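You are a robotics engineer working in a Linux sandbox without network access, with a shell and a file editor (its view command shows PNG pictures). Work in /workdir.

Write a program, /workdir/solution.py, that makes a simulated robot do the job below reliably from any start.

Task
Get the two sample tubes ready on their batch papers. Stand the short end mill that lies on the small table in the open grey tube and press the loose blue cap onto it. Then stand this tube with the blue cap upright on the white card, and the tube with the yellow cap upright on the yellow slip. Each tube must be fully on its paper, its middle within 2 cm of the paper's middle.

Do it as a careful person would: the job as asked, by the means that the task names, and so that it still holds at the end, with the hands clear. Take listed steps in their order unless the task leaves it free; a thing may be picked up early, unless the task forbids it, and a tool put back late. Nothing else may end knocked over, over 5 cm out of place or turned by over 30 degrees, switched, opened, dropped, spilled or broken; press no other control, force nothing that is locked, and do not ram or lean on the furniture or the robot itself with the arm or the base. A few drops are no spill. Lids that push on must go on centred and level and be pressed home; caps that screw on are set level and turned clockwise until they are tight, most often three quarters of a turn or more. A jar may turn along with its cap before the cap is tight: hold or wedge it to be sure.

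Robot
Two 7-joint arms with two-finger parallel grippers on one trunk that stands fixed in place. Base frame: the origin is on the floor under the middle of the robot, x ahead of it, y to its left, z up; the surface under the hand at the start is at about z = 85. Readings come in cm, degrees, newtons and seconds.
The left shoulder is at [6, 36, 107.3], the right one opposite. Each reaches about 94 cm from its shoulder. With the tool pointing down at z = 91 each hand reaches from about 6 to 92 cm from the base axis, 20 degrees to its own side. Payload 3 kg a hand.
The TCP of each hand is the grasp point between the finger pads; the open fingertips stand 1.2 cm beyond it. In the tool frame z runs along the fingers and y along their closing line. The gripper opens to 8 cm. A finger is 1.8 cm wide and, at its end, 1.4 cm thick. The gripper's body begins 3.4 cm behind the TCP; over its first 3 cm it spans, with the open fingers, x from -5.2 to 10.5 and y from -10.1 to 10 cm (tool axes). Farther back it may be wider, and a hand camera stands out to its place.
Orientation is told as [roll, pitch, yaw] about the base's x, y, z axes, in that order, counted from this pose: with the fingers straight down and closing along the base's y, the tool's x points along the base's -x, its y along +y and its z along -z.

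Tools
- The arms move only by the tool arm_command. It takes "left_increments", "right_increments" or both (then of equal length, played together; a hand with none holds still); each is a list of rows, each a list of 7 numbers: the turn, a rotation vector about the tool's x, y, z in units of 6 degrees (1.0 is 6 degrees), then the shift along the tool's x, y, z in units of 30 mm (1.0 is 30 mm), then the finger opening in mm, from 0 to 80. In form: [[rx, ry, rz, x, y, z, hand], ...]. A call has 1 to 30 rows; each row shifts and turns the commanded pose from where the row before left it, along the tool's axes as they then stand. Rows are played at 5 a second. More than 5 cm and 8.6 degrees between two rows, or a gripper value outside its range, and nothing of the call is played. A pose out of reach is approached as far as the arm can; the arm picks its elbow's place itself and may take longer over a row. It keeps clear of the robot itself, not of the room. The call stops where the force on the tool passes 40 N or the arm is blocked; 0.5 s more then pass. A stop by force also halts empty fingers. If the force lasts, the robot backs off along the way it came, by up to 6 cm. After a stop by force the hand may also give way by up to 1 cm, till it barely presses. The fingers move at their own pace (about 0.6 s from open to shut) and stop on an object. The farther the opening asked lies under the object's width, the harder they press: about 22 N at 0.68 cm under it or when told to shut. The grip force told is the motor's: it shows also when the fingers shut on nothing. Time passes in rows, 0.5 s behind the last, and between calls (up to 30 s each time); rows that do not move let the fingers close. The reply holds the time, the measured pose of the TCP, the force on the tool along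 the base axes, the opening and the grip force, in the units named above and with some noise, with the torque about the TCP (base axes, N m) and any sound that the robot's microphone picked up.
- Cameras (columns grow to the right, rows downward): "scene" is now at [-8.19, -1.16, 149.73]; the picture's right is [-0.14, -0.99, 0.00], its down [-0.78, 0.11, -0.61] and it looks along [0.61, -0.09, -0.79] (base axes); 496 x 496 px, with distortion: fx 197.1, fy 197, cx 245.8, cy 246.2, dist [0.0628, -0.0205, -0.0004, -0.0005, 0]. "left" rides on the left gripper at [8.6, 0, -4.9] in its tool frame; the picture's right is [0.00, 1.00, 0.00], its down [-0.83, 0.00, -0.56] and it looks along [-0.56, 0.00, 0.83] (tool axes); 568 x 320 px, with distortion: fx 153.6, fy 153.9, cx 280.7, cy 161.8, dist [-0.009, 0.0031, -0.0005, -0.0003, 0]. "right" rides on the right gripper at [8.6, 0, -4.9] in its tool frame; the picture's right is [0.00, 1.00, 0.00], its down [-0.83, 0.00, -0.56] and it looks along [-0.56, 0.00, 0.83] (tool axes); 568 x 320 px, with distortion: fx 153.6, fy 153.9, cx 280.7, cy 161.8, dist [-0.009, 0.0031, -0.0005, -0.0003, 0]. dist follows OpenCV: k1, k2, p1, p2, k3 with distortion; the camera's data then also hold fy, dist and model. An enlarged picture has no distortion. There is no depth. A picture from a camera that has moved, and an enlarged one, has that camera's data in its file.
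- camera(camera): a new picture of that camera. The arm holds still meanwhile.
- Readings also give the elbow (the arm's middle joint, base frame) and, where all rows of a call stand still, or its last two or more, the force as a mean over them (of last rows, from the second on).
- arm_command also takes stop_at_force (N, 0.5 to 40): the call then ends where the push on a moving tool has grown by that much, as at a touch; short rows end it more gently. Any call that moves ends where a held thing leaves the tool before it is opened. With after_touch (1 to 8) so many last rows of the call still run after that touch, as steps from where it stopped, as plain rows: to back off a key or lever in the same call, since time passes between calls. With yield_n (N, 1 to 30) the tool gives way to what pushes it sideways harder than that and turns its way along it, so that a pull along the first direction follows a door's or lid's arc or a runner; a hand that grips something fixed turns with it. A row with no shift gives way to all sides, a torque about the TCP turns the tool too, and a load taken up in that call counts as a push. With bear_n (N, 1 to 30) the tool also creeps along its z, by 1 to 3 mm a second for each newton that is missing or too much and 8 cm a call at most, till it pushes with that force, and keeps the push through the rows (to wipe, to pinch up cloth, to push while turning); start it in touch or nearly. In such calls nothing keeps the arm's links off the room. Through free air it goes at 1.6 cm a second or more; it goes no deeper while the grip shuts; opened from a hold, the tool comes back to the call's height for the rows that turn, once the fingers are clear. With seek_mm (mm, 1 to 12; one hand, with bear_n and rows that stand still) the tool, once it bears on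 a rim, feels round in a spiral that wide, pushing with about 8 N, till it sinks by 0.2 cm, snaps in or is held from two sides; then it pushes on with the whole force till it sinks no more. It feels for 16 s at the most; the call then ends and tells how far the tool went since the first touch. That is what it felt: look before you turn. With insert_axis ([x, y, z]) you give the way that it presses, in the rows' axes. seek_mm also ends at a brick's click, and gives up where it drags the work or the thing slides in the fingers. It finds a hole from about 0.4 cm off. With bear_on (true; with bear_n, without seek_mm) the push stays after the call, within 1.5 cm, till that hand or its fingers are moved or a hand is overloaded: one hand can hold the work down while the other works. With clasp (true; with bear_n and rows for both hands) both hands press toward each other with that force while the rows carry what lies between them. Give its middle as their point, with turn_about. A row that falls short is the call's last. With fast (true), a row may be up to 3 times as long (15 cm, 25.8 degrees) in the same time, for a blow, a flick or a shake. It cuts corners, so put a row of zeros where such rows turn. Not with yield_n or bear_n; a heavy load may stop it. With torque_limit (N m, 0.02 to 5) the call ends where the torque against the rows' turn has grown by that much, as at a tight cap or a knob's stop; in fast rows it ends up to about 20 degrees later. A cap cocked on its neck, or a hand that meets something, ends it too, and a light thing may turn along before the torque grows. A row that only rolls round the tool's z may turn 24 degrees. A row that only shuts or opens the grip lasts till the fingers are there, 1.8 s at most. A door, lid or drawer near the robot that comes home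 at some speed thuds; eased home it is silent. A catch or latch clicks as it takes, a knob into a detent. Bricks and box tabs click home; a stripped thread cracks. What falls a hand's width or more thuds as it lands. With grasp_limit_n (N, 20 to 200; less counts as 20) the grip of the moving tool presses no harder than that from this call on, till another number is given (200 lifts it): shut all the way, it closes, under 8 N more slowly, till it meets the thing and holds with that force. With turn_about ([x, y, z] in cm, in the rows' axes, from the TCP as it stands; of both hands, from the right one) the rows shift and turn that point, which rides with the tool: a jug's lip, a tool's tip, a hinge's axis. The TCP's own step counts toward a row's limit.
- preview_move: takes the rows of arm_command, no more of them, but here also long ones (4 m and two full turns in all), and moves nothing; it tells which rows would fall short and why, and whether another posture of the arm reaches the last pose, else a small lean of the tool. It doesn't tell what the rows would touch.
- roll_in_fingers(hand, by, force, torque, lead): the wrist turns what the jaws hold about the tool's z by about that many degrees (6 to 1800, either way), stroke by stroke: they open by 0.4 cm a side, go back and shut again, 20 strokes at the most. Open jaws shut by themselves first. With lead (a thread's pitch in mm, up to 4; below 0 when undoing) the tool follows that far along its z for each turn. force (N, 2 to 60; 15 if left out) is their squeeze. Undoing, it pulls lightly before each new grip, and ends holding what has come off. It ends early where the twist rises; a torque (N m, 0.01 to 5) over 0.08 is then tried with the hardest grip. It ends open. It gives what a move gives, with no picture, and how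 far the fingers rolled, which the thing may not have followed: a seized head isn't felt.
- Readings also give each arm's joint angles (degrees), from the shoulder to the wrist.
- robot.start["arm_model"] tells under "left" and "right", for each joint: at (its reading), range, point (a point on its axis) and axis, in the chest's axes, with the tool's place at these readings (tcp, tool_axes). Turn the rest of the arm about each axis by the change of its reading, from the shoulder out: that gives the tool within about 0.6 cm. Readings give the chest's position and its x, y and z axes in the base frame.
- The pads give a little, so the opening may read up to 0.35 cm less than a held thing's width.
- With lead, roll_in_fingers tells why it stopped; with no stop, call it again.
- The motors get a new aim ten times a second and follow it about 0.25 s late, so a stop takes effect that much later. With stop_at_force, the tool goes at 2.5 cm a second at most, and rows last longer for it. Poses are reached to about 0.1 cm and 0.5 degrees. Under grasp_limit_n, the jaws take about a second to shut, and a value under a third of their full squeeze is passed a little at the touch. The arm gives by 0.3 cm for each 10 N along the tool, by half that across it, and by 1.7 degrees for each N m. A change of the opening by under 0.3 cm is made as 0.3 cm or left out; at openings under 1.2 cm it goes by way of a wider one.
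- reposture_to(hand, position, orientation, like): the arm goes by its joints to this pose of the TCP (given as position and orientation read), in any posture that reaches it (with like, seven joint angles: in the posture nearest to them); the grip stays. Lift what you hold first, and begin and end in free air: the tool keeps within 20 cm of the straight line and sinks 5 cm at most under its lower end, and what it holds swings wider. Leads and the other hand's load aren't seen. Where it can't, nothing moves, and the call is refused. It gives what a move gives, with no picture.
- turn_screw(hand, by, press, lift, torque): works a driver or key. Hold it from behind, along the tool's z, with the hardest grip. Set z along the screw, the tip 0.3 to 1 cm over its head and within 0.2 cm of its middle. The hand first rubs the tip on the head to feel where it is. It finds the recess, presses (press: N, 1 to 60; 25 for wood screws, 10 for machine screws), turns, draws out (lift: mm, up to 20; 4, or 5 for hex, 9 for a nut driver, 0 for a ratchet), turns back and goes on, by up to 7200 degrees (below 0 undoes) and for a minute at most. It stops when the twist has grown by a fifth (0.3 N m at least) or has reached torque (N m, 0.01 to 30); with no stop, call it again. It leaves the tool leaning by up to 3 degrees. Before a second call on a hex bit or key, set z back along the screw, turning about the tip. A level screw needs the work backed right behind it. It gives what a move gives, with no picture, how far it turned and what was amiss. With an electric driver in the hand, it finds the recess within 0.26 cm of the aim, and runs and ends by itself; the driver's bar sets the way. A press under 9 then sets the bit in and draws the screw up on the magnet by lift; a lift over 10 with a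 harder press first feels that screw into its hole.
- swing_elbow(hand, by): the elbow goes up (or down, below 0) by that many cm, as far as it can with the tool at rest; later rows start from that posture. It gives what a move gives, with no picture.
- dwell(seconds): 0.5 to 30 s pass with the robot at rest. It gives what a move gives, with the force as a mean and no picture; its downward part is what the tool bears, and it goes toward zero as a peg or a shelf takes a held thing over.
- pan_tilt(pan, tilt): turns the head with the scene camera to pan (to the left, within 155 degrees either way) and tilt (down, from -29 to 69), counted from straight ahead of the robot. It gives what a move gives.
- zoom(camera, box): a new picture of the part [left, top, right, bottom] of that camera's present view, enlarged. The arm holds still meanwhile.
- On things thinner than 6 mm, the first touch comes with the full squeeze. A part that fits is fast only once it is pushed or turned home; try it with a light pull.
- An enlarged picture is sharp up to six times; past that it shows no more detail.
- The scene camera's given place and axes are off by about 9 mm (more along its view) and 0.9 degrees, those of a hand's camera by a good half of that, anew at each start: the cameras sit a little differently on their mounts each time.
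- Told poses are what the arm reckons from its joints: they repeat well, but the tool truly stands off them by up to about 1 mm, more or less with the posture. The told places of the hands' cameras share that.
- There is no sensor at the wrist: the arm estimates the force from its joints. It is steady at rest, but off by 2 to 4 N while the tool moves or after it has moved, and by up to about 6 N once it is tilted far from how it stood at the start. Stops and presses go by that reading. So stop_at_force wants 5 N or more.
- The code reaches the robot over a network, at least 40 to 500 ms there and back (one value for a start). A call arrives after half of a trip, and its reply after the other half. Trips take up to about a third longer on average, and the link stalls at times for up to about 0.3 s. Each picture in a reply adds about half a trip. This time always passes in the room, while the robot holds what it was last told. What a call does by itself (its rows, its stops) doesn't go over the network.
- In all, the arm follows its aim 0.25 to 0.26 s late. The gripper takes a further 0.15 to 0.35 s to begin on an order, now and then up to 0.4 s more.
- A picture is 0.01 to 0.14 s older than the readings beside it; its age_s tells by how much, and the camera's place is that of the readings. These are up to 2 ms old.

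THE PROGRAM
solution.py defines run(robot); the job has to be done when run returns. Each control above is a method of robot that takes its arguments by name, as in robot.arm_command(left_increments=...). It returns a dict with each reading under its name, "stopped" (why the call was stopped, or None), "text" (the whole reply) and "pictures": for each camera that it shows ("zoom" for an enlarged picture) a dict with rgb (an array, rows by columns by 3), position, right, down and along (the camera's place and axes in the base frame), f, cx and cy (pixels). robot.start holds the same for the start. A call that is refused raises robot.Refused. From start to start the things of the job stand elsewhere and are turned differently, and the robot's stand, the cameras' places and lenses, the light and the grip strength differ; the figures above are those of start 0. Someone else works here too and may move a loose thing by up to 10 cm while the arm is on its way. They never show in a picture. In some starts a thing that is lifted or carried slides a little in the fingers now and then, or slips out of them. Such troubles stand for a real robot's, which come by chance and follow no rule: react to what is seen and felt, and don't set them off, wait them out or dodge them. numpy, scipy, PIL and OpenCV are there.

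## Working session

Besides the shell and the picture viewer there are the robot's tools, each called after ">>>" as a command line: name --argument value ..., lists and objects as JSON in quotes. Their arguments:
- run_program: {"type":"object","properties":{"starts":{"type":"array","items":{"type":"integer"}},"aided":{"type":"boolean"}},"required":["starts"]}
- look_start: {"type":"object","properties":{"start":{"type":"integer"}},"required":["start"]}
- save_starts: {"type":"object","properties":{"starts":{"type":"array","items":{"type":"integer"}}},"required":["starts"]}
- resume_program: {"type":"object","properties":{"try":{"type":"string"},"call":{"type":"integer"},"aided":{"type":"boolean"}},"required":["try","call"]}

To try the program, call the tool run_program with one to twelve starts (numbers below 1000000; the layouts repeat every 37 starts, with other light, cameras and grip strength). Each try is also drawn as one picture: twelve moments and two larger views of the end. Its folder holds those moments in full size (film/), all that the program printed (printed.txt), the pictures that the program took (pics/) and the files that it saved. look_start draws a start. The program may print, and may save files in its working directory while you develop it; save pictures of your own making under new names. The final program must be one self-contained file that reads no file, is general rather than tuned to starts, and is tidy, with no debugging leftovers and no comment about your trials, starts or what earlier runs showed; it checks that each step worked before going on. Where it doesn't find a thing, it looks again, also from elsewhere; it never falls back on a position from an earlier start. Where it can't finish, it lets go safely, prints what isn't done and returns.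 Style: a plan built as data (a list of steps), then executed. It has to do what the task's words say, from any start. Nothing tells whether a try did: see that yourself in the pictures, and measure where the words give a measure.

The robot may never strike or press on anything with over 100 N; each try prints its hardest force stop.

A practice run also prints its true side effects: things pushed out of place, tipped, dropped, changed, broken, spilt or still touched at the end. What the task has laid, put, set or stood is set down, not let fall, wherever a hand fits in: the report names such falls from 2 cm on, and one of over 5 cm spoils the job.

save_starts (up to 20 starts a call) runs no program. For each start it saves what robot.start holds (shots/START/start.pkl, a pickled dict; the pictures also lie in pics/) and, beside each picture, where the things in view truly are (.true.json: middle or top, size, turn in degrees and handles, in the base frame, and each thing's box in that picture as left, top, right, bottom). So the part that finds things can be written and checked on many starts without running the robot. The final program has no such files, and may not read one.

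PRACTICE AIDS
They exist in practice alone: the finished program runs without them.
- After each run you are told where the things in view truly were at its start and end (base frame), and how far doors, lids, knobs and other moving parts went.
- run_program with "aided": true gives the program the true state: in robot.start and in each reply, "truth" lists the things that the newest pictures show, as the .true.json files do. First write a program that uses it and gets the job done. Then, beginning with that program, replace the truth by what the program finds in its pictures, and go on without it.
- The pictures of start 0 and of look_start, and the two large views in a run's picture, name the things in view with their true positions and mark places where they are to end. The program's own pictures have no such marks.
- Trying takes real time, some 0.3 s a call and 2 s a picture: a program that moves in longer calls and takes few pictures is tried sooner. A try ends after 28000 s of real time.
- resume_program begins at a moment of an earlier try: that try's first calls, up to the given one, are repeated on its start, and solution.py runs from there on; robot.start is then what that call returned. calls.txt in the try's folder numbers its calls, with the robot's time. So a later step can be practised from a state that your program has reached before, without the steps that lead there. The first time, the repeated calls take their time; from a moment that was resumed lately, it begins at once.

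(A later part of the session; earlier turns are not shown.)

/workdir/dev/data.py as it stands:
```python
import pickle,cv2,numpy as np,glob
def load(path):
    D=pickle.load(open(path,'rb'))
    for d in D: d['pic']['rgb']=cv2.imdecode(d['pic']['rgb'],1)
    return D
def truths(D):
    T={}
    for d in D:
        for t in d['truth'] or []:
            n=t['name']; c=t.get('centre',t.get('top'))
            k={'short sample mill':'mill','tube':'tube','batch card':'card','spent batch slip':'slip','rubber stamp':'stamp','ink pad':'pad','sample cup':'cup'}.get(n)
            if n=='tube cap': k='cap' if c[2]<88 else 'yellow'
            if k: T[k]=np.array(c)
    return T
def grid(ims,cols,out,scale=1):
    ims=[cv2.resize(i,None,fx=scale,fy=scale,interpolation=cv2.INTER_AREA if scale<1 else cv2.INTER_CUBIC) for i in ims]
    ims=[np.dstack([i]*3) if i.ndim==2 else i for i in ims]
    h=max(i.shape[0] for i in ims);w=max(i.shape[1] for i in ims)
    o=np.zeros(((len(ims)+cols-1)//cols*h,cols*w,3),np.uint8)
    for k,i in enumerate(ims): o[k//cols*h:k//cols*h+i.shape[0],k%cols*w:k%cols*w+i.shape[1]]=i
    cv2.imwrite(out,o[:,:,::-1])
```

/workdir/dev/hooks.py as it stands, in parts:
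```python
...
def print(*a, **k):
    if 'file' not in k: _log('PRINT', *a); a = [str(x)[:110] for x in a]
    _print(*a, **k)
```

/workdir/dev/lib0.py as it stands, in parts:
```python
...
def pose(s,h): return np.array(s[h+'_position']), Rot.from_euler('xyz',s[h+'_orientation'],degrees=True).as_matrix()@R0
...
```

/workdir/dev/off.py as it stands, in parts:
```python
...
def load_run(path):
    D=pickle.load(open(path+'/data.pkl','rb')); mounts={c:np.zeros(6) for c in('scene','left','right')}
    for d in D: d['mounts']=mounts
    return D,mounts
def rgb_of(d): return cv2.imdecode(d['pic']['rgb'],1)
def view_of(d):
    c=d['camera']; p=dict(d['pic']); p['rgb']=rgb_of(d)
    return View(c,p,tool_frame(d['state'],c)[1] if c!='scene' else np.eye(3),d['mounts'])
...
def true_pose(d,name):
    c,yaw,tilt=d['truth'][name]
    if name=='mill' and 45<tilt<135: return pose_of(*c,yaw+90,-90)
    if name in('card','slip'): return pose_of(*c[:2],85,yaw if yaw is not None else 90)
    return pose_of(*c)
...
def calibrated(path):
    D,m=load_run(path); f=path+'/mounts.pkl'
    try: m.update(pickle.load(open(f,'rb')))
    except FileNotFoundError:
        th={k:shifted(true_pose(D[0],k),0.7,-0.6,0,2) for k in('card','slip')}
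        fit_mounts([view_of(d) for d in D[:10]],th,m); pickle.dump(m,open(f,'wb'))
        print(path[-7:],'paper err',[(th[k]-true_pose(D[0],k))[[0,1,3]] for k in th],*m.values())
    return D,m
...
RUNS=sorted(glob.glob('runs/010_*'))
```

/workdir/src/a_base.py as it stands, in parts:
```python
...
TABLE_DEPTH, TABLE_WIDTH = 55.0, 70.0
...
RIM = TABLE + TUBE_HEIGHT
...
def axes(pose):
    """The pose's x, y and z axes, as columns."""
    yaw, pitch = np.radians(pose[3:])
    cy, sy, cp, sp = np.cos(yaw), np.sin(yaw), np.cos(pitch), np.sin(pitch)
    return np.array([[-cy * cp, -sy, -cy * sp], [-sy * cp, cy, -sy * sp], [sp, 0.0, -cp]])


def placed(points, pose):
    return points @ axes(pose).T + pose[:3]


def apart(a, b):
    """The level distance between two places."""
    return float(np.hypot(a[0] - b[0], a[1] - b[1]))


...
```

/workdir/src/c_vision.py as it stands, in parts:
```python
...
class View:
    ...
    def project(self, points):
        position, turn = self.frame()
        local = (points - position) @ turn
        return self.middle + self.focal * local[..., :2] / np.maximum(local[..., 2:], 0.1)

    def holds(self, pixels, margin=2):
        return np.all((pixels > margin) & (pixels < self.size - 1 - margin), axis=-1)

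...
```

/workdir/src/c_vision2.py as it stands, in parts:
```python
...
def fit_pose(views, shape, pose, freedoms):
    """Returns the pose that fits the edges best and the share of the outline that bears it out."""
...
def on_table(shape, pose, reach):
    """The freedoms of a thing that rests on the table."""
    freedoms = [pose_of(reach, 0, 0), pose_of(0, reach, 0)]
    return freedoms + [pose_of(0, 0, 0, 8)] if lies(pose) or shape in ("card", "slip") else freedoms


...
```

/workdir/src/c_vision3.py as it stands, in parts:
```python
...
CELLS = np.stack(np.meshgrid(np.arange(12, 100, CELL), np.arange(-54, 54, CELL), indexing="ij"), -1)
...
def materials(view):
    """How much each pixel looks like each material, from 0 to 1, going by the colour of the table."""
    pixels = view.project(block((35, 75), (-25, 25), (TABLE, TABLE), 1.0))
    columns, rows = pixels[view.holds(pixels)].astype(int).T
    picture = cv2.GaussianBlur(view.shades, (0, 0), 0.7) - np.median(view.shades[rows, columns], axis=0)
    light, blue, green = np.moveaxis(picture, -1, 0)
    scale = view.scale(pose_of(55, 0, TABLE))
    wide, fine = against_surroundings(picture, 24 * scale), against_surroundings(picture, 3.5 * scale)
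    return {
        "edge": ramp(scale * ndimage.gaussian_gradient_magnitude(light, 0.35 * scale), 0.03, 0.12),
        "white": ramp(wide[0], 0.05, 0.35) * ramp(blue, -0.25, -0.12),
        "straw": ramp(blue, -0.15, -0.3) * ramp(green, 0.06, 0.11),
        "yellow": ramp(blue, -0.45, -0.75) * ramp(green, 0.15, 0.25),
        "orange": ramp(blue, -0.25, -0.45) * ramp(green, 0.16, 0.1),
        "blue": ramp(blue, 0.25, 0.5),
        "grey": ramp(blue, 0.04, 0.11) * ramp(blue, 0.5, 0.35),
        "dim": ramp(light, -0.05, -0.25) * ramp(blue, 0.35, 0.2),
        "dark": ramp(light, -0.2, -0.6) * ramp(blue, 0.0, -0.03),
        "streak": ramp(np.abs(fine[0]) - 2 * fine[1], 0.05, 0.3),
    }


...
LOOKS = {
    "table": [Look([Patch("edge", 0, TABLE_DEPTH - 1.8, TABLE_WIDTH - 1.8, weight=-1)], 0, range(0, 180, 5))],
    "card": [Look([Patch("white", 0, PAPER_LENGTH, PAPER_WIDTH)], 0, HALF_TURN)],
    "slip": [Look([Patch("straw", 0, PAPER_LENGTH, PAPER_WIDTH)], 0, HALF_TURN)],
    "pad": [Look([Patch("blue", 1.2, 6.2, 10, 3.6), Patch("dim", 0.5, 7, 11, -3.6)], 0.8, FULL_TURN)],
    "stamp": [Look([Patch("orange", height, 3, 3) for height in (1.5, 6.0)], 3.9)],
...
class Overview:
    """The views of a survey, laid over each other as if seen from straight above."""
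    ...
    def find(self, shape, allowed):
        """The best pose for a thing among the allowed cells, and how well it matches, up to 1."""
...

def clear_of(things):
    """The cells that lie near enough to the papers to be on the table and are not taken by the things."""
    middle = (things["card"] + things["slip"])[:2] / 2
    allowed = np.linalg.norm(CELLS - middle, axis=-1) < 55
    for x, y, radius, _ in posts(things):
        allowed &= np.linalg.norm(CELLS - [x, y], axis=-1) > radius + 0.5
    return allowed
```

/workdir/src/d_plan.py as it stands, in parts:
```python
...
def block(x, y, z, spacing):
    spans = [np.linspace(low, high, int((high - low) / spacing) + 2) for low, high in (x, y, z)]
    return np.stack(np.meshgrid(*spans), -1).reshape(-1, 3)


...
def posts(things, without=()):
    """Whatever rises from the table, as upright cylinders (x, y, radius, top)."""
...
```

```bash
cd /workdir && cat > dev/t13.py <<'E'
exec(open('dev/off.py').read())
ims=[]
def crop(d,z=94.2,R=2.2):
    v=view_of(d); c=d['truth']['tube'][0]; s=np.linspace(-R,R,110)
    P=np.stack(np.meshgrid(c[0]+s,c[1]+s,[z],indexing='ij'),-1)[:,:,0]
    im=cv2.remap(rgb_of(d),np.float32(v.project(P)),None,cv2.INTER_CUBIC)
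    return np.clip(im*(120/np.median(im)),0,255).astype(np.uint8)
for r in RUNS[1:2]+RUNS[3:]:
    D,m=calibrated(r); row=[]
    S=[d for d in D if d['name']=='survey/table_views']
    e=[d for d in D if d['name'].endswith('examine:tube') and d['name'].startswith('fill')][-1:]
    f=[d for d in D if d['name'].startswith('fill') and d['camera']!='scene'][-1:]
    c=[d for d in D if d['name'].endswith('examine:tube') and d['name'].startswith('close_tube/examine_from')][:2]
    a=[d for d in S if d['n']>f[0]['n']][:4]
    row=S[:4]+e+f+c+a
    ims+=[crop(d) for d in row]+[np.zeros((110,110,3),np.uint8)]*(12-len(row))
montage(ims,12,'dev/m.png',1.0)
E
python3 dev/t13.py
```

```text
/workdir/dev/t13.py:7: RuntimeWarning: divide by zero encountered in scalar divide
  return np.clip(im*(120/np.median(im)),0,255).astype(np.uint8)
/workdir/dev/t13.py:7: RuntimeWarning: invalid value encountered in multiply
  return np.clip(im*(120/np.median(im)),0,255).astype(np.uint8)
/workdir/dev/t13.py:7: RuntimeWarning: invalid value encountered in cast
  return np.clip(im*(120/np.median(im)),0,255).astype(np.uint8)
```

View /workdir/dev/m.png

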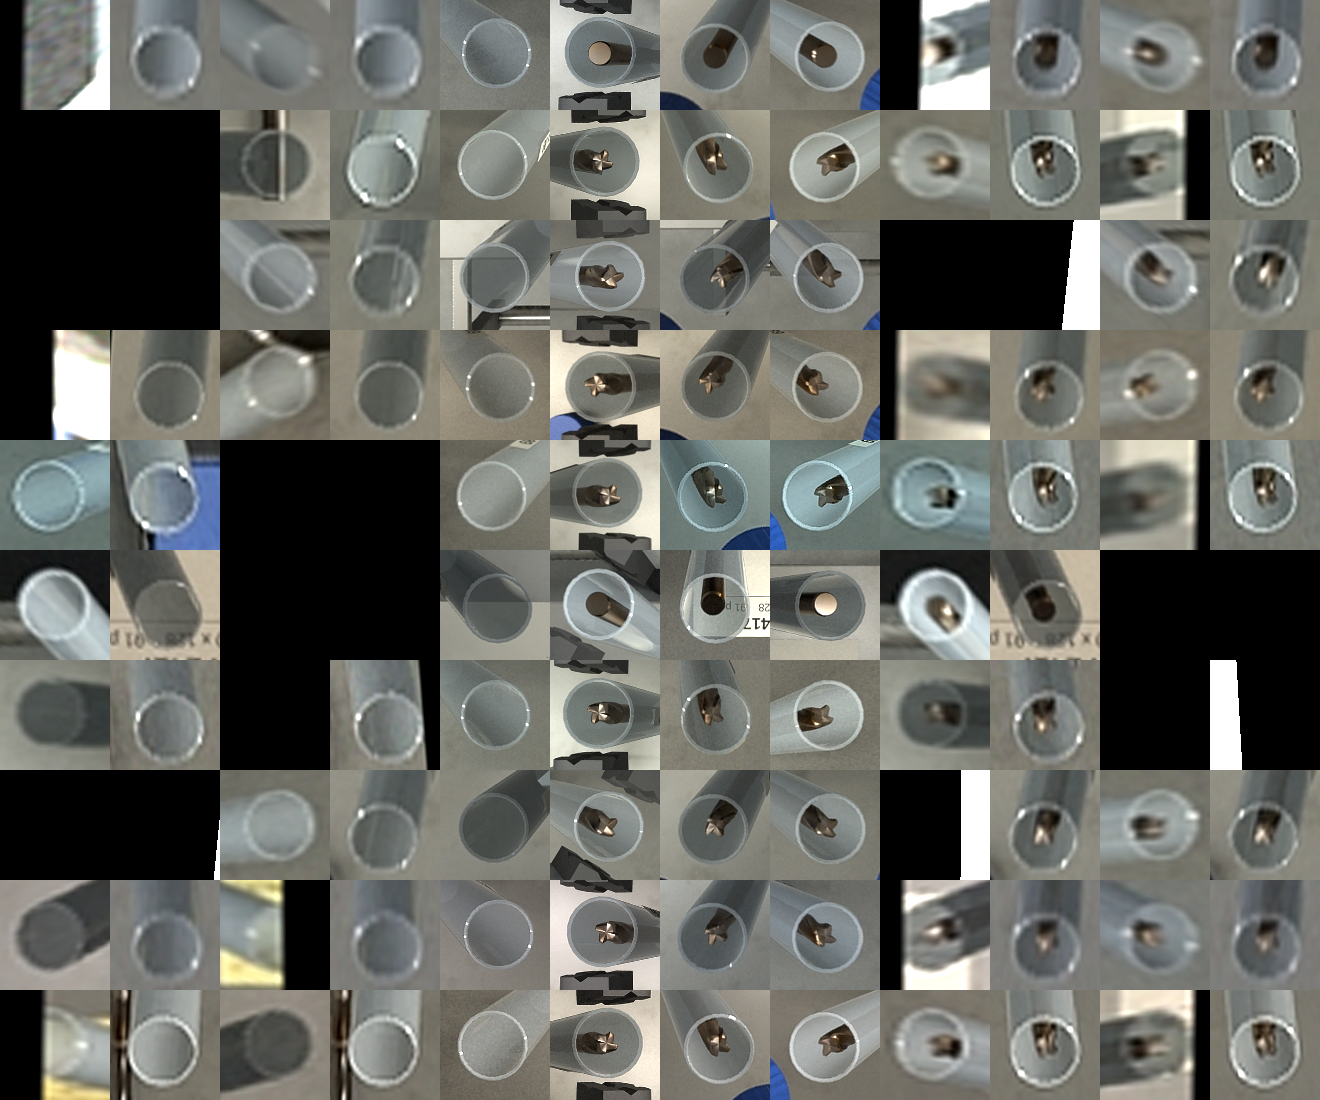

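```bash
cd /workdir && python3 - <<'E'
p='src/c_vision3.py'; s=open(p).read()
s=s.replace("weight=-1)], 0, range(0, 180, 5))]","weight=-1)], 0, range(-20, 21, 5))]")
i=s.index('def clear_of')
s=s[:i]+'''def inside(places, pose, length, width):
    """How far the places lie within a rectangle on the table; below 0 outside it."""
    local = np.abs((places - pose[:2]) @ axes(pose)[:2, :2])
    return ([length / 2, width / 2] - local).min(axis=-1)


def open_cells(things):
    """The cells of the table that none of the things takes up."""
    allowed = inside(CELLS, things["table"], TABLE_DEPTH, TABLE_WIDTH) > 0
    for x, y, radius, _ in posts(things):
        allowed &= np.linalg.norm(CELLS - [x, y], axis=-1) > radius + 0.5
    return allowed


def samples(views, points):
    """The shades at the points, from each view that holds them all."""
    pixels = [(view, view.project(points)) for view in views]
    return [cv2.remap(view.shades, np.float32(at)[None], None, cv2.INTER_LINEAR)[0]
            for view, at in pixels if view.holds(at).all()]


E
open(p,'w').write(s)
p='src/d_plan.py'; s=open(p).read()
s=s.replace('name in ("card", "slip"):\n            continue','name in ("table", "card", "slip"):\n            continue')
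open(p,'w').write(s)
E
cat > dev/t10.py <<'E'
exec(open('dev/off.py').read())
def surveys(D):
    S=[d for d in D if d['name']=='survey/table_views']
    return [S[i:i+4] for i in range(0,len(S),4)]
res={}; ex={}
t0=time.time()
for r in RUNS[int(sys.argv[1])::2]:
    D,m=calibrated(r)
    for S in surveys(D):
        V=[view_of(d) for d in S]; o=Overview(V); d=S[-1]; th={}
        capped=apart(d['truth']['cap'][0],d['truth']['tube'][0])<0.5; filled=apart(d['truth']['mill'][0],d['truth']['tube'][0])<1
        for k in LOOKS:
            p,s=o.find(k,open_cells(th) if 'table' in th else True)
            if k=='table': th[k]=p; continue
            present={'capped':capped,'tube':not capped,'cap':not capped,'mill':not filled}.get(k,True)
            tk={'capped':'tube'}.get(k,k); e=apart(p,d['truth'][tk][0]); e2=sup=0
            if k in PARTS:
                q,sup=fit_pose(V,k,p,on_table(k,p,0.6)); e2=apart(q,d['truth'][tk][0])
            if present:
                th[k]=p
                if e>1.5: print(r,d['n'],k,p,round(s,2),d['truth'][tk])
                if k=='mill':
                    tp=true_pose(d,'mill'); hs=[samples(V,placed(block((-.25,.25),(-.25,.25),(a,a+3),.25),tp)) for a in(-4,1)]
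                    ex.setdefault('flute',[]).append((r[-7:],np.array([[a[:,1].mean()-b[:,1].mean(),a[:,0].std()-b[:,0].std()] for a,b in zip(*hs)]).mean(axis=0)))
                if k=='tube':
                    pts=block((-1,1),(-1,1),(0,0),0.1); pts=pts[np.hypot(*pts[:,:2].T)<1]+[*q[:2],RIM-0.4]
                    c=[np.diff(np.percentile(a[:,1]+2*a[:,2],[8,80]))[0] for a in samples(V,pts)]
                    ex.setdefault(f'filled{filled}',[]).append((np.median(c),min(c),max(c)))
            res.setdefault((k,present),[]).append((s,e,e2,sup))
for k,a in sorted(res.items()):
    a=np.array(a); print(k,len(a),'score',np.percentile(a[:,0],[0,10,50,100]),*(('err',np.percentile(a[:,1],[50,100]),np.percentile(a[:,2],[50,100])) if k[1] else ''),'sup',np.percentile(a[:,3],[0,10,50,100]))
print(*ex['flute'])
for k in('filledTrue','filledFalse'): print(k,np.percentile(ex[k],[0,50,100],axis=0).T.tolist().__repr__()[:0],*np.percentile(ex[k],[0,50,100],axis=0).T)
print(time.time()-t0)
E
(python3 dev/t10.py 0 > /tmp/a.txt 2>&1 & python3 dev/t10.py 1 > /tmp/b.txt 2>&1; wait; cat /tmp/a.txt /tmp/b.txt)
```

```text
  File "<stdin>", line 4
    s=s[:i]+'''def inside(places, pose, length, width):
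            ^
SyntaxError: unterminated triple-quoted string literal (detected at line 24)
bash: syntax error near unexpected token `p,'w''
bash: `open(p,'w').write(s)'
```

```bash
cd /workdir && python3 - <<'EOF'
p='src/c_vision3.py'; s=open(p).read()
s=s.replace("weight=-1)], 0, range(0, 180, 5))]","weight=-1)], 0, range(-20, 21, 5))]")
i=s.index('def clear_of')
s=s[:i]+'''def inside(places, pose, length, width):
    """How far the places lie within a rectangle on the table; below 0 outside it."""
    local = np.abs((places - pose[:2]) @ axes(pose)[:2, :2])
    return ([length / 2, width / 2] - local).min(axis=-1)


def open_cells(things):
    """The cells of the table that none of the things takes up."""
    allowed = inside(CELLS, things["table"], TABLE_DEPTH, TABLE_WIDTH) > 0
    for x, y, radius, _ in posts(things):
        allowed &= np.linalg.norm(CELLS - [x, y], axis=-1) > radius + 0.5
    return allowed


def samples(views, points):
    """The shades at the points, from each view that holds them all."""
    pixels = [(view, view.project(points)) for view in views]
    return [cv2.remap(view.shades, np.float32(at)[None], None, cv2.INTER_LINEAR)[0]
            for view, at in pixels if view.holds(at).all()]


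'''
open(p,'w').write(s)
p='src/d_plan.py'; s=open(p).read()
s=s.replace('name in ("card", "slip"):\n            continue','name in ("table", "card", "slip"):\n            continue')
open(p,'w').write(s)
EOF
cat > dev/t10.py <<'EOF'
exec(open('dev/off.py').read())
def surveys(D):
    S=[d for d in D if d['name']=='survey/table_views']
    return [S[i:i+4] for i in range(0,len(S),4)]
res={}; ex={}
t0=time.time()
for r in RUNS[int(sys.argv[1])::2]:
    D,m=calibrated(r)
    for S in surveys(D):
        V=[view_of(d) for d in S]; o=Overview(V); d=S[-1]; th={}
        capped=apart(d['truth']['cap'][0],d['truth']['tube'][0])<0.5; filled=apart(d['truth']['mill'][0],d['truth']['tube'][0])<1
        for k in LOOKS:
            p,s=o.find(k,open_cells(th) if 'table' in th else True)
            if k=='table': th[k]=p; continue
            present={'capped':capped,'tube':not capped,'cap':not capped,'mill':not filled}.get(k,True)
            tk={'capped':'tube'}.get(k,k); e=apart(p,d['truth'][tk][0]); e2=sup=0
            if k in PARTS:
                q,sup=fit_pose(V,k,p,on_table(k,p,0.6)); e2=apart(q,d['truth'][tk][0])
            if present:
                th[k]=p
                if e>1.5: print(r,d['n'],k,p,round(s,2),d['truth'][tk])
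                if k=='mill':
                    tp=true_pose(d,'mill'); hs=[samples(V,placed(block((-.25,.25),(-.25,.25),(a,a+3),.25),tp)) for a in(-4,1)]
                    ex.setdefault('flute',[]).append((r[-7:],np.array([[a[:,1].mean()-b[:,1].mean(),a[:,0].std()-b[:,0].std()] for a,b in zip(*hs)]).mean(axis=0)))
                if k=='tube':
                    pts=block((-1,1),(-1,1),(0,0),0.1); pts=pts[np.hypot(*pts[:,:2].T)<1]+[*q[:2],RIM-0.4]
                    c=[np.diff(np.percentile(a[:,1]+2*a[:,2],[8,80]))[0] for a in samples(V,pts)]
                    ex.setdefault(f'filled{filled}',[]).append((np.median(c),min(c),max(c)))
            res.setdefault((k,present),[]).append((s,e,e2,sup))
for k,a in sorted(res.items()):
    a=np.array(a); print(k,len(a),'score',np.percentile(a[:,0],[0,10,50,100]),*(('err',np.percentile(a[:,1],[50,100]),np.percentile(a[:,2],[50,100])) if k[1] else ''),'sup',np.percentile(a[:,3],[0,10,50,100]))
print(*[f'{a}{b}' for a,b in ex['flute']])
for k in('filledTrue','filledFalse'): print(k,*np.percentile(ex[k],[0,50,100],axis=0).T)
print(time.time()-t0)
EOF
(python3 dev/t10.py 0 > /tmp/a.txt 2>&1 & python3 dev/t10.py 1 > /tmp/b.txt 2>&1; wait; cat /tmp/a.txt /tmp/b.txt)
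```

```text
runs/010_start1 7 cup [ 38.  -44.5  88.    0.    0. ] 0.39 (array([ 30., -10.,  88.]), 90.0, 0)
('cap', False) 12 score [0.   0.17 0.24 0.26] sup [0.   0.   0.   0.08]
('cap', True) 18 score [0.77 0.8  0.92 0.97] err [0.12 0.35] [0.12 0.21] sup [0.72 0.9  1.   1.  ]
('capped', False) 18 score [0.27 0.29 0.33 0.39] sup [0.26 0.26 0.31 0.38]
('capped', True) 12 score [0.46 0.47 0.55 0.66] err [0.25 0.29] [0.16 0.23] sup [0.7  0.73 0.87 0.92]
('card', True) 30 score [0.54 0.67 0.87 0.94] err [0.25 0.25] [0.08 0.21] sup [0.36 0.69 0.92 1.  ]
('cup', True) 30 score [0.3  0.31 0.46 0.5 ] err [ 0.25 35.42] [0. 0.] sup [0. 0. 0. 0.]
('mill', False) 18 score [0.46 0.47 0.51 0.57] sup [0.31 0.48 0.51 0.72]
('mill', True) 12 score [0.66 0.69 0.8  0.86] err [0.25 0.29] [0.26 0.41] sup [0.19 0.21 0.58 0.79]
('pad', True) 30 score [0.73 0.78 0.79 0.82] err [0.25 0.35] [0. 0.] sup [0. 0. 0. 0.]
('slip', True) 30 score [0.78 0.81 0.96 0.97] err [0.   0.35] [0.11 0.26] sup [0.75 0.9  1.   1.  ]
('stamp', True) 30 score [0.58 0.59 0.61 0.66] err [0.   0.35] [0. 0.] sup [0. 0. 0. 0.]
('tube', False) 12 score [0.08 0.12 0.17 0.29] sup [0.12 0.18 0.23 0.39]
('tube', True) 18 score [0.45 0.49 0.56 0.64] err [0.17 0.3 ] [0.11 0.2 ] sup [0.49 0.57 0.73 0.9 ]
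('yellow', True) 30 score [0.41 0.45 0.61 0.66] err [0.27 0.55] [0.12 0.39] sup [0.58 0.61 0.78 0.91]
_start1[-0.15 -0.  ] _start1[-0.11 -0.08] _start1[-0.14 -0.09] start13[-0.17  0.03] start13[-0.16  0.04] start18[-0.17 -0.05] start18[-0.11  0.06] _start3[-0.15  0.13] _start3[-0.15  0.05] _start5[-0.13 -0.17] _start7[-0.15 -0.13] _start7[-0.15 -0.08]
filledTrue [0.27 0.29 0.44] [0.17 0.27 0.34] [0.27 0.36 0.46]
filledFalse [0.03 0.04 0.07] [0.02 0.03 0.05] [0.04 0.05 0.11]
60.36817002296448
('cap', False) 18 score [0.17 0.17 0.24 0.28] sup [0.   0.   0.   0.12]
('cap', True) 21 score [0.71 0.72 0.85 0.93] err [0.   0.25] [0.07 0.12] sup [0.66 0.82 1.   1.  ]
('capped', False) 21 score [0.3  0.33 0.38 0.41] sup [0.26 0.28 0.35 0.45]
('capped', True) 18 score [0.47 0.51 0.57 0.7 ] err [0.1  0.35] [0.16 0.24] sup [0.62 0.78 0.84 0.98]
('card', True) 39 score [0.58 0.61 0.75 0.93] err [0.   0.25] [0.08 0.15] sup [0.32 0.6  0.88 1.  ]
('cup', True) 39 score [0.32 0.34 0.4  0.53] err [0.   0.25] [0. 0.] sup [0. 0. 0. 0.]
('mill', False) 25 score [0.44 0.47 0.52 0.58] sup [0.23 0.33 0.56 0.79]
('mill', True) 14 score [0.64 0.67 0.8  0.91] err [0.25 0.35] [0.2  0.34] sup [0.2  0.25 0.49 0.65]
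('pad', True) 39 score [0.78 0.78 0.82 0.85] err [0.   0.25] [0. 0.] sup [0. 0. 0. 0.]
('slip', True) 39 score [0.77 0.8  0.96 0.97] err [0. 0.] [0.1  0.14] sup [0.76 0.87 1.   1.  ]
('stamp', True) 39 score [0.6  0.61 0.63 0.67] err [0.   0.35] [0. 0.] sup [0. 0. 0. 0.]
('tube', False) 18 score [0.1  0.11 0.14 0.28] sup [0.   0.   0.19 0.38]
('tube', True) 21 score [0.49 0.54 0.64 0.69] err [0.15 0.27] [0.12 0.21] sup [0.68 0.69 0.81 0.99]
('yellow', True) 39 score [0.41 0.46 0.58 0.62] err [0.25 0.39] [0.1  0.25] sup [0.62 0.68 0.87 1.  ]
start10[-0.41  0.05] start10[-0.37  0.02] start10[ 0.32 -0.03] start10[0.18 0.01] start16[-0.15  0.21] start16[-0.08  0.18] _start2[-0.2  -0.05] _start2[-0.16 -0.03] _start2[-0.17 -0.05] _start4[-0.14  0.1 ] _start4[0.15 0.01] _start6[-0.18 -0.08] _start9[-0.17  0.03] _start9[-0.2   0.07]
filledTrue [0.28 0.36 0.39] [0.21 0.26 0.3 ] [0.32 0.37 0.43]
filledFalse [0.02 0.03 0.07] [0.02 0.03 0.04] [0.03 0.05 0.12]
78.6717882156372
```

```bash
cd /workdir && cat > dev/t14.py <<'EOF'
exec(open('dev/off.py').read())
for r in RUNS[int(sys.argv[1])::2]:
    D,m=calibrated(r)
    S=[d for d in D if d['name']=='survey/table_views']
    for S in (S[:4],S[-4:]):
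        V=[view_of(d) for d in S]; o=Overview(V); d=S[-1]; th={'table':o.find('table',True)[0]}
        for k in('pad','stamp','cup','tube','yellow'): th[k]=true_pose(d,k)
        out=[]
        for mg in (0,2):
            al=open_cells(th)&(inside(CELLS,th['table'],55,70)>mg)
            p,s=o.find('mill',al); out.append(f'{(p-th["table"])[[0,1,3]]} {s:.2f}')
        print(r[-7:],*out)
EOF
(python3 dev/t14.py 0 > /tmp/a.txt 2>&1 & python3 dev/t14.py 1 > /tmp/b.txt 2>&1; wait; cat /tmp/a.txt /tmp/b.txt)
```

```text
_start1 [6.75 7.   0.  ] 0.86 [6.75 7.   0.  ] 0.86
_start1 [ 14.5 -26.   90. ] 0.50 [ 14.5 -26.   90. ] 0.50
start13 [6.5 7.  0. ] 0.71 [6.5 7.  0. ] 0.71
start13 [ 6.75 -1.    0.  ] 0.66 [ 6.75 -1.    0.  ] 0.66
start18 [6.75 7.   0.  ] 0.83 [6.75 7.   0.  ] 0.83
start18 [ 14.75 -25.5   90.  ] 0.53 [ 14.75 -25.5   90.  ] 0.53
_start3 [-6.25 -7.25  0.  ] 0.69 [-6.25 -7.25  0.  ] 0.69
_start3 [-14.75  25.75  90.  ] 0.47 [-14.75  25.75  90.  ] 0.47
_start5 [6.5  7.25 0.  ] 0.86 [6.5  7.25 0.  ] 0.86
_start5 [ 14.5  -25.75  90.  ] 0.54 [ 14.5  -25.75  90.  ] 0.54
_start7 [6.75 7.25 0.  ] 0.78 [6.75 7.25 0.  ] 0.78
_start7 [12.5  18.25 90.  ] 0.51 [12.5  18.25 90.  ] 0.51
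start10 [6.75 7.   0.  ] 0.64 [6.75 7.   0.  ] 0.64
start10 [ 14.75 -25.5   90.  ] 0.50 [ 14.75 -25.5   90.  ] 0.50
start16 [-6.25 -7.    0.  ] 0.79 [-6.25 -7.    0.  ] 0.79
start16 [-12.75 -18.    90.  ] 0.47 [-12.75 -18.    90.  ] 0.47
_start2 [6.75 7.25 0.  ] 0.68 [6.75 7.25 0.  ] 0.68
_start2 [ 14.75 -26.    90.  ] 0.53 [ 14.75 -26.    90.  ] 0.53
_start4 [-6.25 -7.    0.  ] 0.81 [-6.25 -7.    0.  ] 0.81
_start4 [-12.75 -16.    90.  ] 0.44 [-12.75 -16.    90.  ] 0.44
_start6 [6.25 7.   0.  ] 0.77 [6.25 7.   0.  ] 0.77
_start6 [ 14.25 -25.75  90.  ] 0.53 [ 14.25 -25.75  90.  ] 0.53
_start9 [-6.25 -7.25  0.  ] 0.78 [-6.25 -7.25  0.  ] 0.78
_start9 [-12.75 -16.5   90.  ] 0.47 [-12.75 -16.5   90.  ] 0.47
```

```bash
cd /workdir && sed -i 's|"streak": ramp(np.abs(fine\[0\]) - 2 \* fine\[1\], 0.05, 0.3),|"streak": ramp(np.abs(fine[0]) - 2 * fine[1], 0.05, 0.3) * ramp(blue, -0.01, -0.08) * ramp(green, 0.11, 0.07),|' src/c_vision3.py && sed -i 's/for mg in (0,2)/for mg in (1,)/' dev/t14.py
(python3 dev/t14.py 0 > /tmp/a.txt 2>&1 & python3 dev/t14.py 1 > /tmp/b.txt 2>&1; wait; cat /tmp/a.txt /tmp/b.txt | paste - -)
```

```text
_start1 [6.75 7.   0.  ] 0.83	_start1 [ 15.25 -26.    90.  ] 0.22
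start13 [6.5 7.  0. ] 0.63	start13 [ 6.75 -1.    0.  ] 0.51
start18 [6.75 7.   0.  ] 0.75	start18 [  3.   -30.25 170.  ] 0.23
_start3 [-6.25 -7.25  0.  ] 0.54	_start3 [ 3.25 30.25 10.  ] 0.26
_start5 [6.75 7.25 0.  ] 0.78	_start5 [  3.25 -30.25 170.  ] 0.19
_start7 [6.75 7.   0.  ] 0.59	_start7 [  3.5 -29.5  10. ] 0.21
start10 [6.75 7.   0.  ] 0.39	start10 [  3.25 -30.   170.  ] 0.24
start16 [-6.5 -7.   0. ] 0.63	start16 [  4.    29.25 170.  ] 0.25
_start2 [6.75 7.25 0.  ] 0.57	_start2 [  3.  -30.5 170. ] 0.27
_start4 [-6.25 -7.    0.  ] 0.65	_start4 [ 3.25 30.25 10.  ] 0.26
_start6 [6.5  6.75 0.  ] 0.56	_start6 [  3.5 -29.5  10. ] 0.19
_start9 [-6.25 -7.25  0.  ] 0.65	_start9 [ 3.25 30.25 10.  ] 0.25
```

```bash
cd /workdir && python3 - <<'EOF'
exec(open('dev/off.py').read())
for r in ('runs/010_start1','runs/010_start13','runs/010_start6'):
    D,m=load_run(r); last=None
    for d in D:
        s=d['state']; k=(tuple(s['left_elbow']))
        if last is None or np.linalg.norm(np.subtract(k,last))>4: print(r[-7:],d['n'],d['name'][-30:],np.round(s['left_position']),np.round(s['left_orientation']),'elb',np.round(s['left_elbow']),np.round(s['left_joint angles']))
        last=k
EOF
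grep -n -i "leant\|blocked" runs/010_start1/log.txt runs/010_start13/log.txt | cut -c1-260 | head -6
```

```text
_start1 4 survey/table_views [ 55.  28. 117.] [  0.  -0. -90.] elb [  8.  39. 140.] [ 40. -13. -28. 117.  -6.  75. -75.]
_start1 9 survey/calibrate:slip [ 66.  10. 105.] [  -0.    0. -150.] elb [ 22.  26. 134.] [  44.   21.  -24.   95.    9.   66. -132.]
_start1 23 survey/table_views [ 55.  20. 117.] [  0.   0. -90.] elb [ 18.  51. 134.] [106. -39. -69. 111. -36.  86. -44.]
_start1 30 e_room/carry/take/examine:tube [ 34.  39. 120.] [-0.  0. -0.] elb [ -8.  58. 127.] [ 48. -64. -31. 140. -28.  99.  29.]
_start1 45 survey/table_views [ 55.  20. 117.] [  0.   0. -90.] elb [ 18.  50. 134.] [106. -38. -69. 111. -35.  85. -45.]
_start1 52 fill/take/examine:mill [ 34.  39. 120.] [ 0.  0. -0.] elb [ -8.  58. 128.] [ 48. -64. -31. 140. -27.  99.  28.]
_start1 75 survey/table_views [ 55.  20. 117.] [ -0.  -0. -90.] elb [ 18.  50. 134.] [105. -37. -69. 112. -34.  85. -46.]
_start1 82 ine_from_two_sides/examine:cap [ 34.  39. 120.] [0. 0. 0.] elb [ -8.  57. 128.] [ 47. -63. -30. 140. -27.  98.  28.]
_start1 117 survey/table_views [ 55.  20. 117.] [ -0.   0. -90.] elb [ 17.  50. 135.] [104. -35. -69. 112. -33.  84. -46.]
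start13 4 survey/table_views [ 55.  28. 117.] [  0.   0. -90.] elb [  8.  39. 140.] [ 40. -14. -27. 117.  -6.  75. -75.]
start13 9 survey/calibrate:slip [ 66.  10. 105.] [  -0.   -0. -150.] elb [ 22.  26. 134.] [  44.   21.  -23.   95.    9.   66. -132.]
start13 24 survey/table_views [ 55.  20. 117.] [ -0.  -0. -90.] elb [ 20.  52. 132.] [109. -43. -69. 111. -39.  88. -42.]
_start6 4 survey/table_views [ 55.  28. 117.] [ -0.  -0. -90.] elb [  8.  36. 140.] [  9. -12.  -0. 117.   0.  75. -81.]
_start6 9 survey/calibrate:slip [ 76.  15. 105.] [   0.    0. -150.] elb [ 30.  30. 128.] [  12.   36.    6.   70.   -4.   74. -132.]
_start6 21 fill/take/examine:mill [ 34.  39. 120.] [-0.  0.  0.] elb [-12.  49. 131.] [ 28. -56. -21. 142. -17.  92.  15.]
_start6 44 survey/table_views [ 55.  21. 117.] [  0.   0. -90.] elb [ 11.  40. 139.] [ 67. -13. -45. 114. -10.  76. -65.]
_start6 51 ine_from_two_sides/examine:cap [ 34.  39. 120.] [0. 0. 0.] elb [-12.  49. 131.] [ 28. -56. -21. 142. -18.  92.  15.]
_start6 80 survey/table_views [ 55.  21. 117.] [  0.  -0. -90.] elb [ 11.  40. 139.] [ 67. -13. -46. 114. -10.  75. -65.]
_start6 87 eliver/carry/take/examine:tube [ 34.  39. 120.] [ 0.  0. -0.] elb [-12.  49. 131.] [ 29. -56. -22. 142. -18.  92.  16.]
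_start6 103 survey/table_views [ 55.  21. 117.] [  0.   0. -90.] elb [ 11.  40. 139.] [ 68. -14. -46. 114. -10.  76. -65.]
_start6 110 iver/carry/take/examine:yellow [61. 24. 99.] [  0.  -0. -45.] elb [ 18.  28. 137.] [ 62.  14. -52. 120.  14.  52. -42.]
_start6 119 eliver/carry/check_hold:yellow [76. 15. 95.] [ -0.  -0. -45.] elb [ 29.  21. 124.] [ 44.  46. -38.  77.  30.  66. -43.]
_start6 126 survey/table_views [ 55.  21. 117.] [  0.   0. -90.] elb [ 10.  39. 140.] [ 59. -12. -39. 114.  -8.  75. -67.]
runs/010_start1/log.txt:11:[ 17   21.9]    fill/make_room/carry/choose l [ 34.87  38.2  119.5 ] [ 0. -1.  1.] F [-1.7, -0.3, -0.3] w 8.01 0.1 ['the left forearm leant on something, up to 46 N', 'stops so far: 1', 'stopped in row 15 (left hand): the arm was blo
runs/010_start1/log.txt:12:[ 17   21.9] PRINT setback: stopped in row 15 (left hand): the arm was blocked; the commanded pose is now the measured one
runs/010_start1/log.txt:13:[ 18   23.0]    survey/table_views l [ 35.05  38.06 119.48] [ 0. -1. -1.] F [-2.7, -0.6, 2.1] w 8.01 0.1 ['the left forearm leant on something, up to 21 N', 'stops so far: 2', 'stopped in row 3 (left hand): the arm was blocked; the c
runs/010_start1/log.txt:14:[ 18   23.0]    survey/table_views r [ 67.84 -33.97 105.15] [  0.  -0. -29.] F [-0.3, -1.6, -0.5] w 8.01 0.0 ['the left forearm leant on something, up to 21 N', 'stops so far: 2', 'stopped in row 3 (left hand): the arm was blocked; t
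runs/010_start1/log.txt:15:[ 18   23.0] PRINT setback: stopped in row 3 (left hand): the arm was blocked; the commanded pose is now the measured one
runs/010_start1/log.txt:16:[ 19   24.3]    survey/table_views l [ 35.87  37.27 119.39] [ 0. -0. -4.] F [-1.4, -0.6, 0.3] w 8.01 0.0 ['the left forearm leant on something, up to 43 N', 'stops so far: 3', 'stopped in row 3 (left hand): the arm was blocked; the c
```

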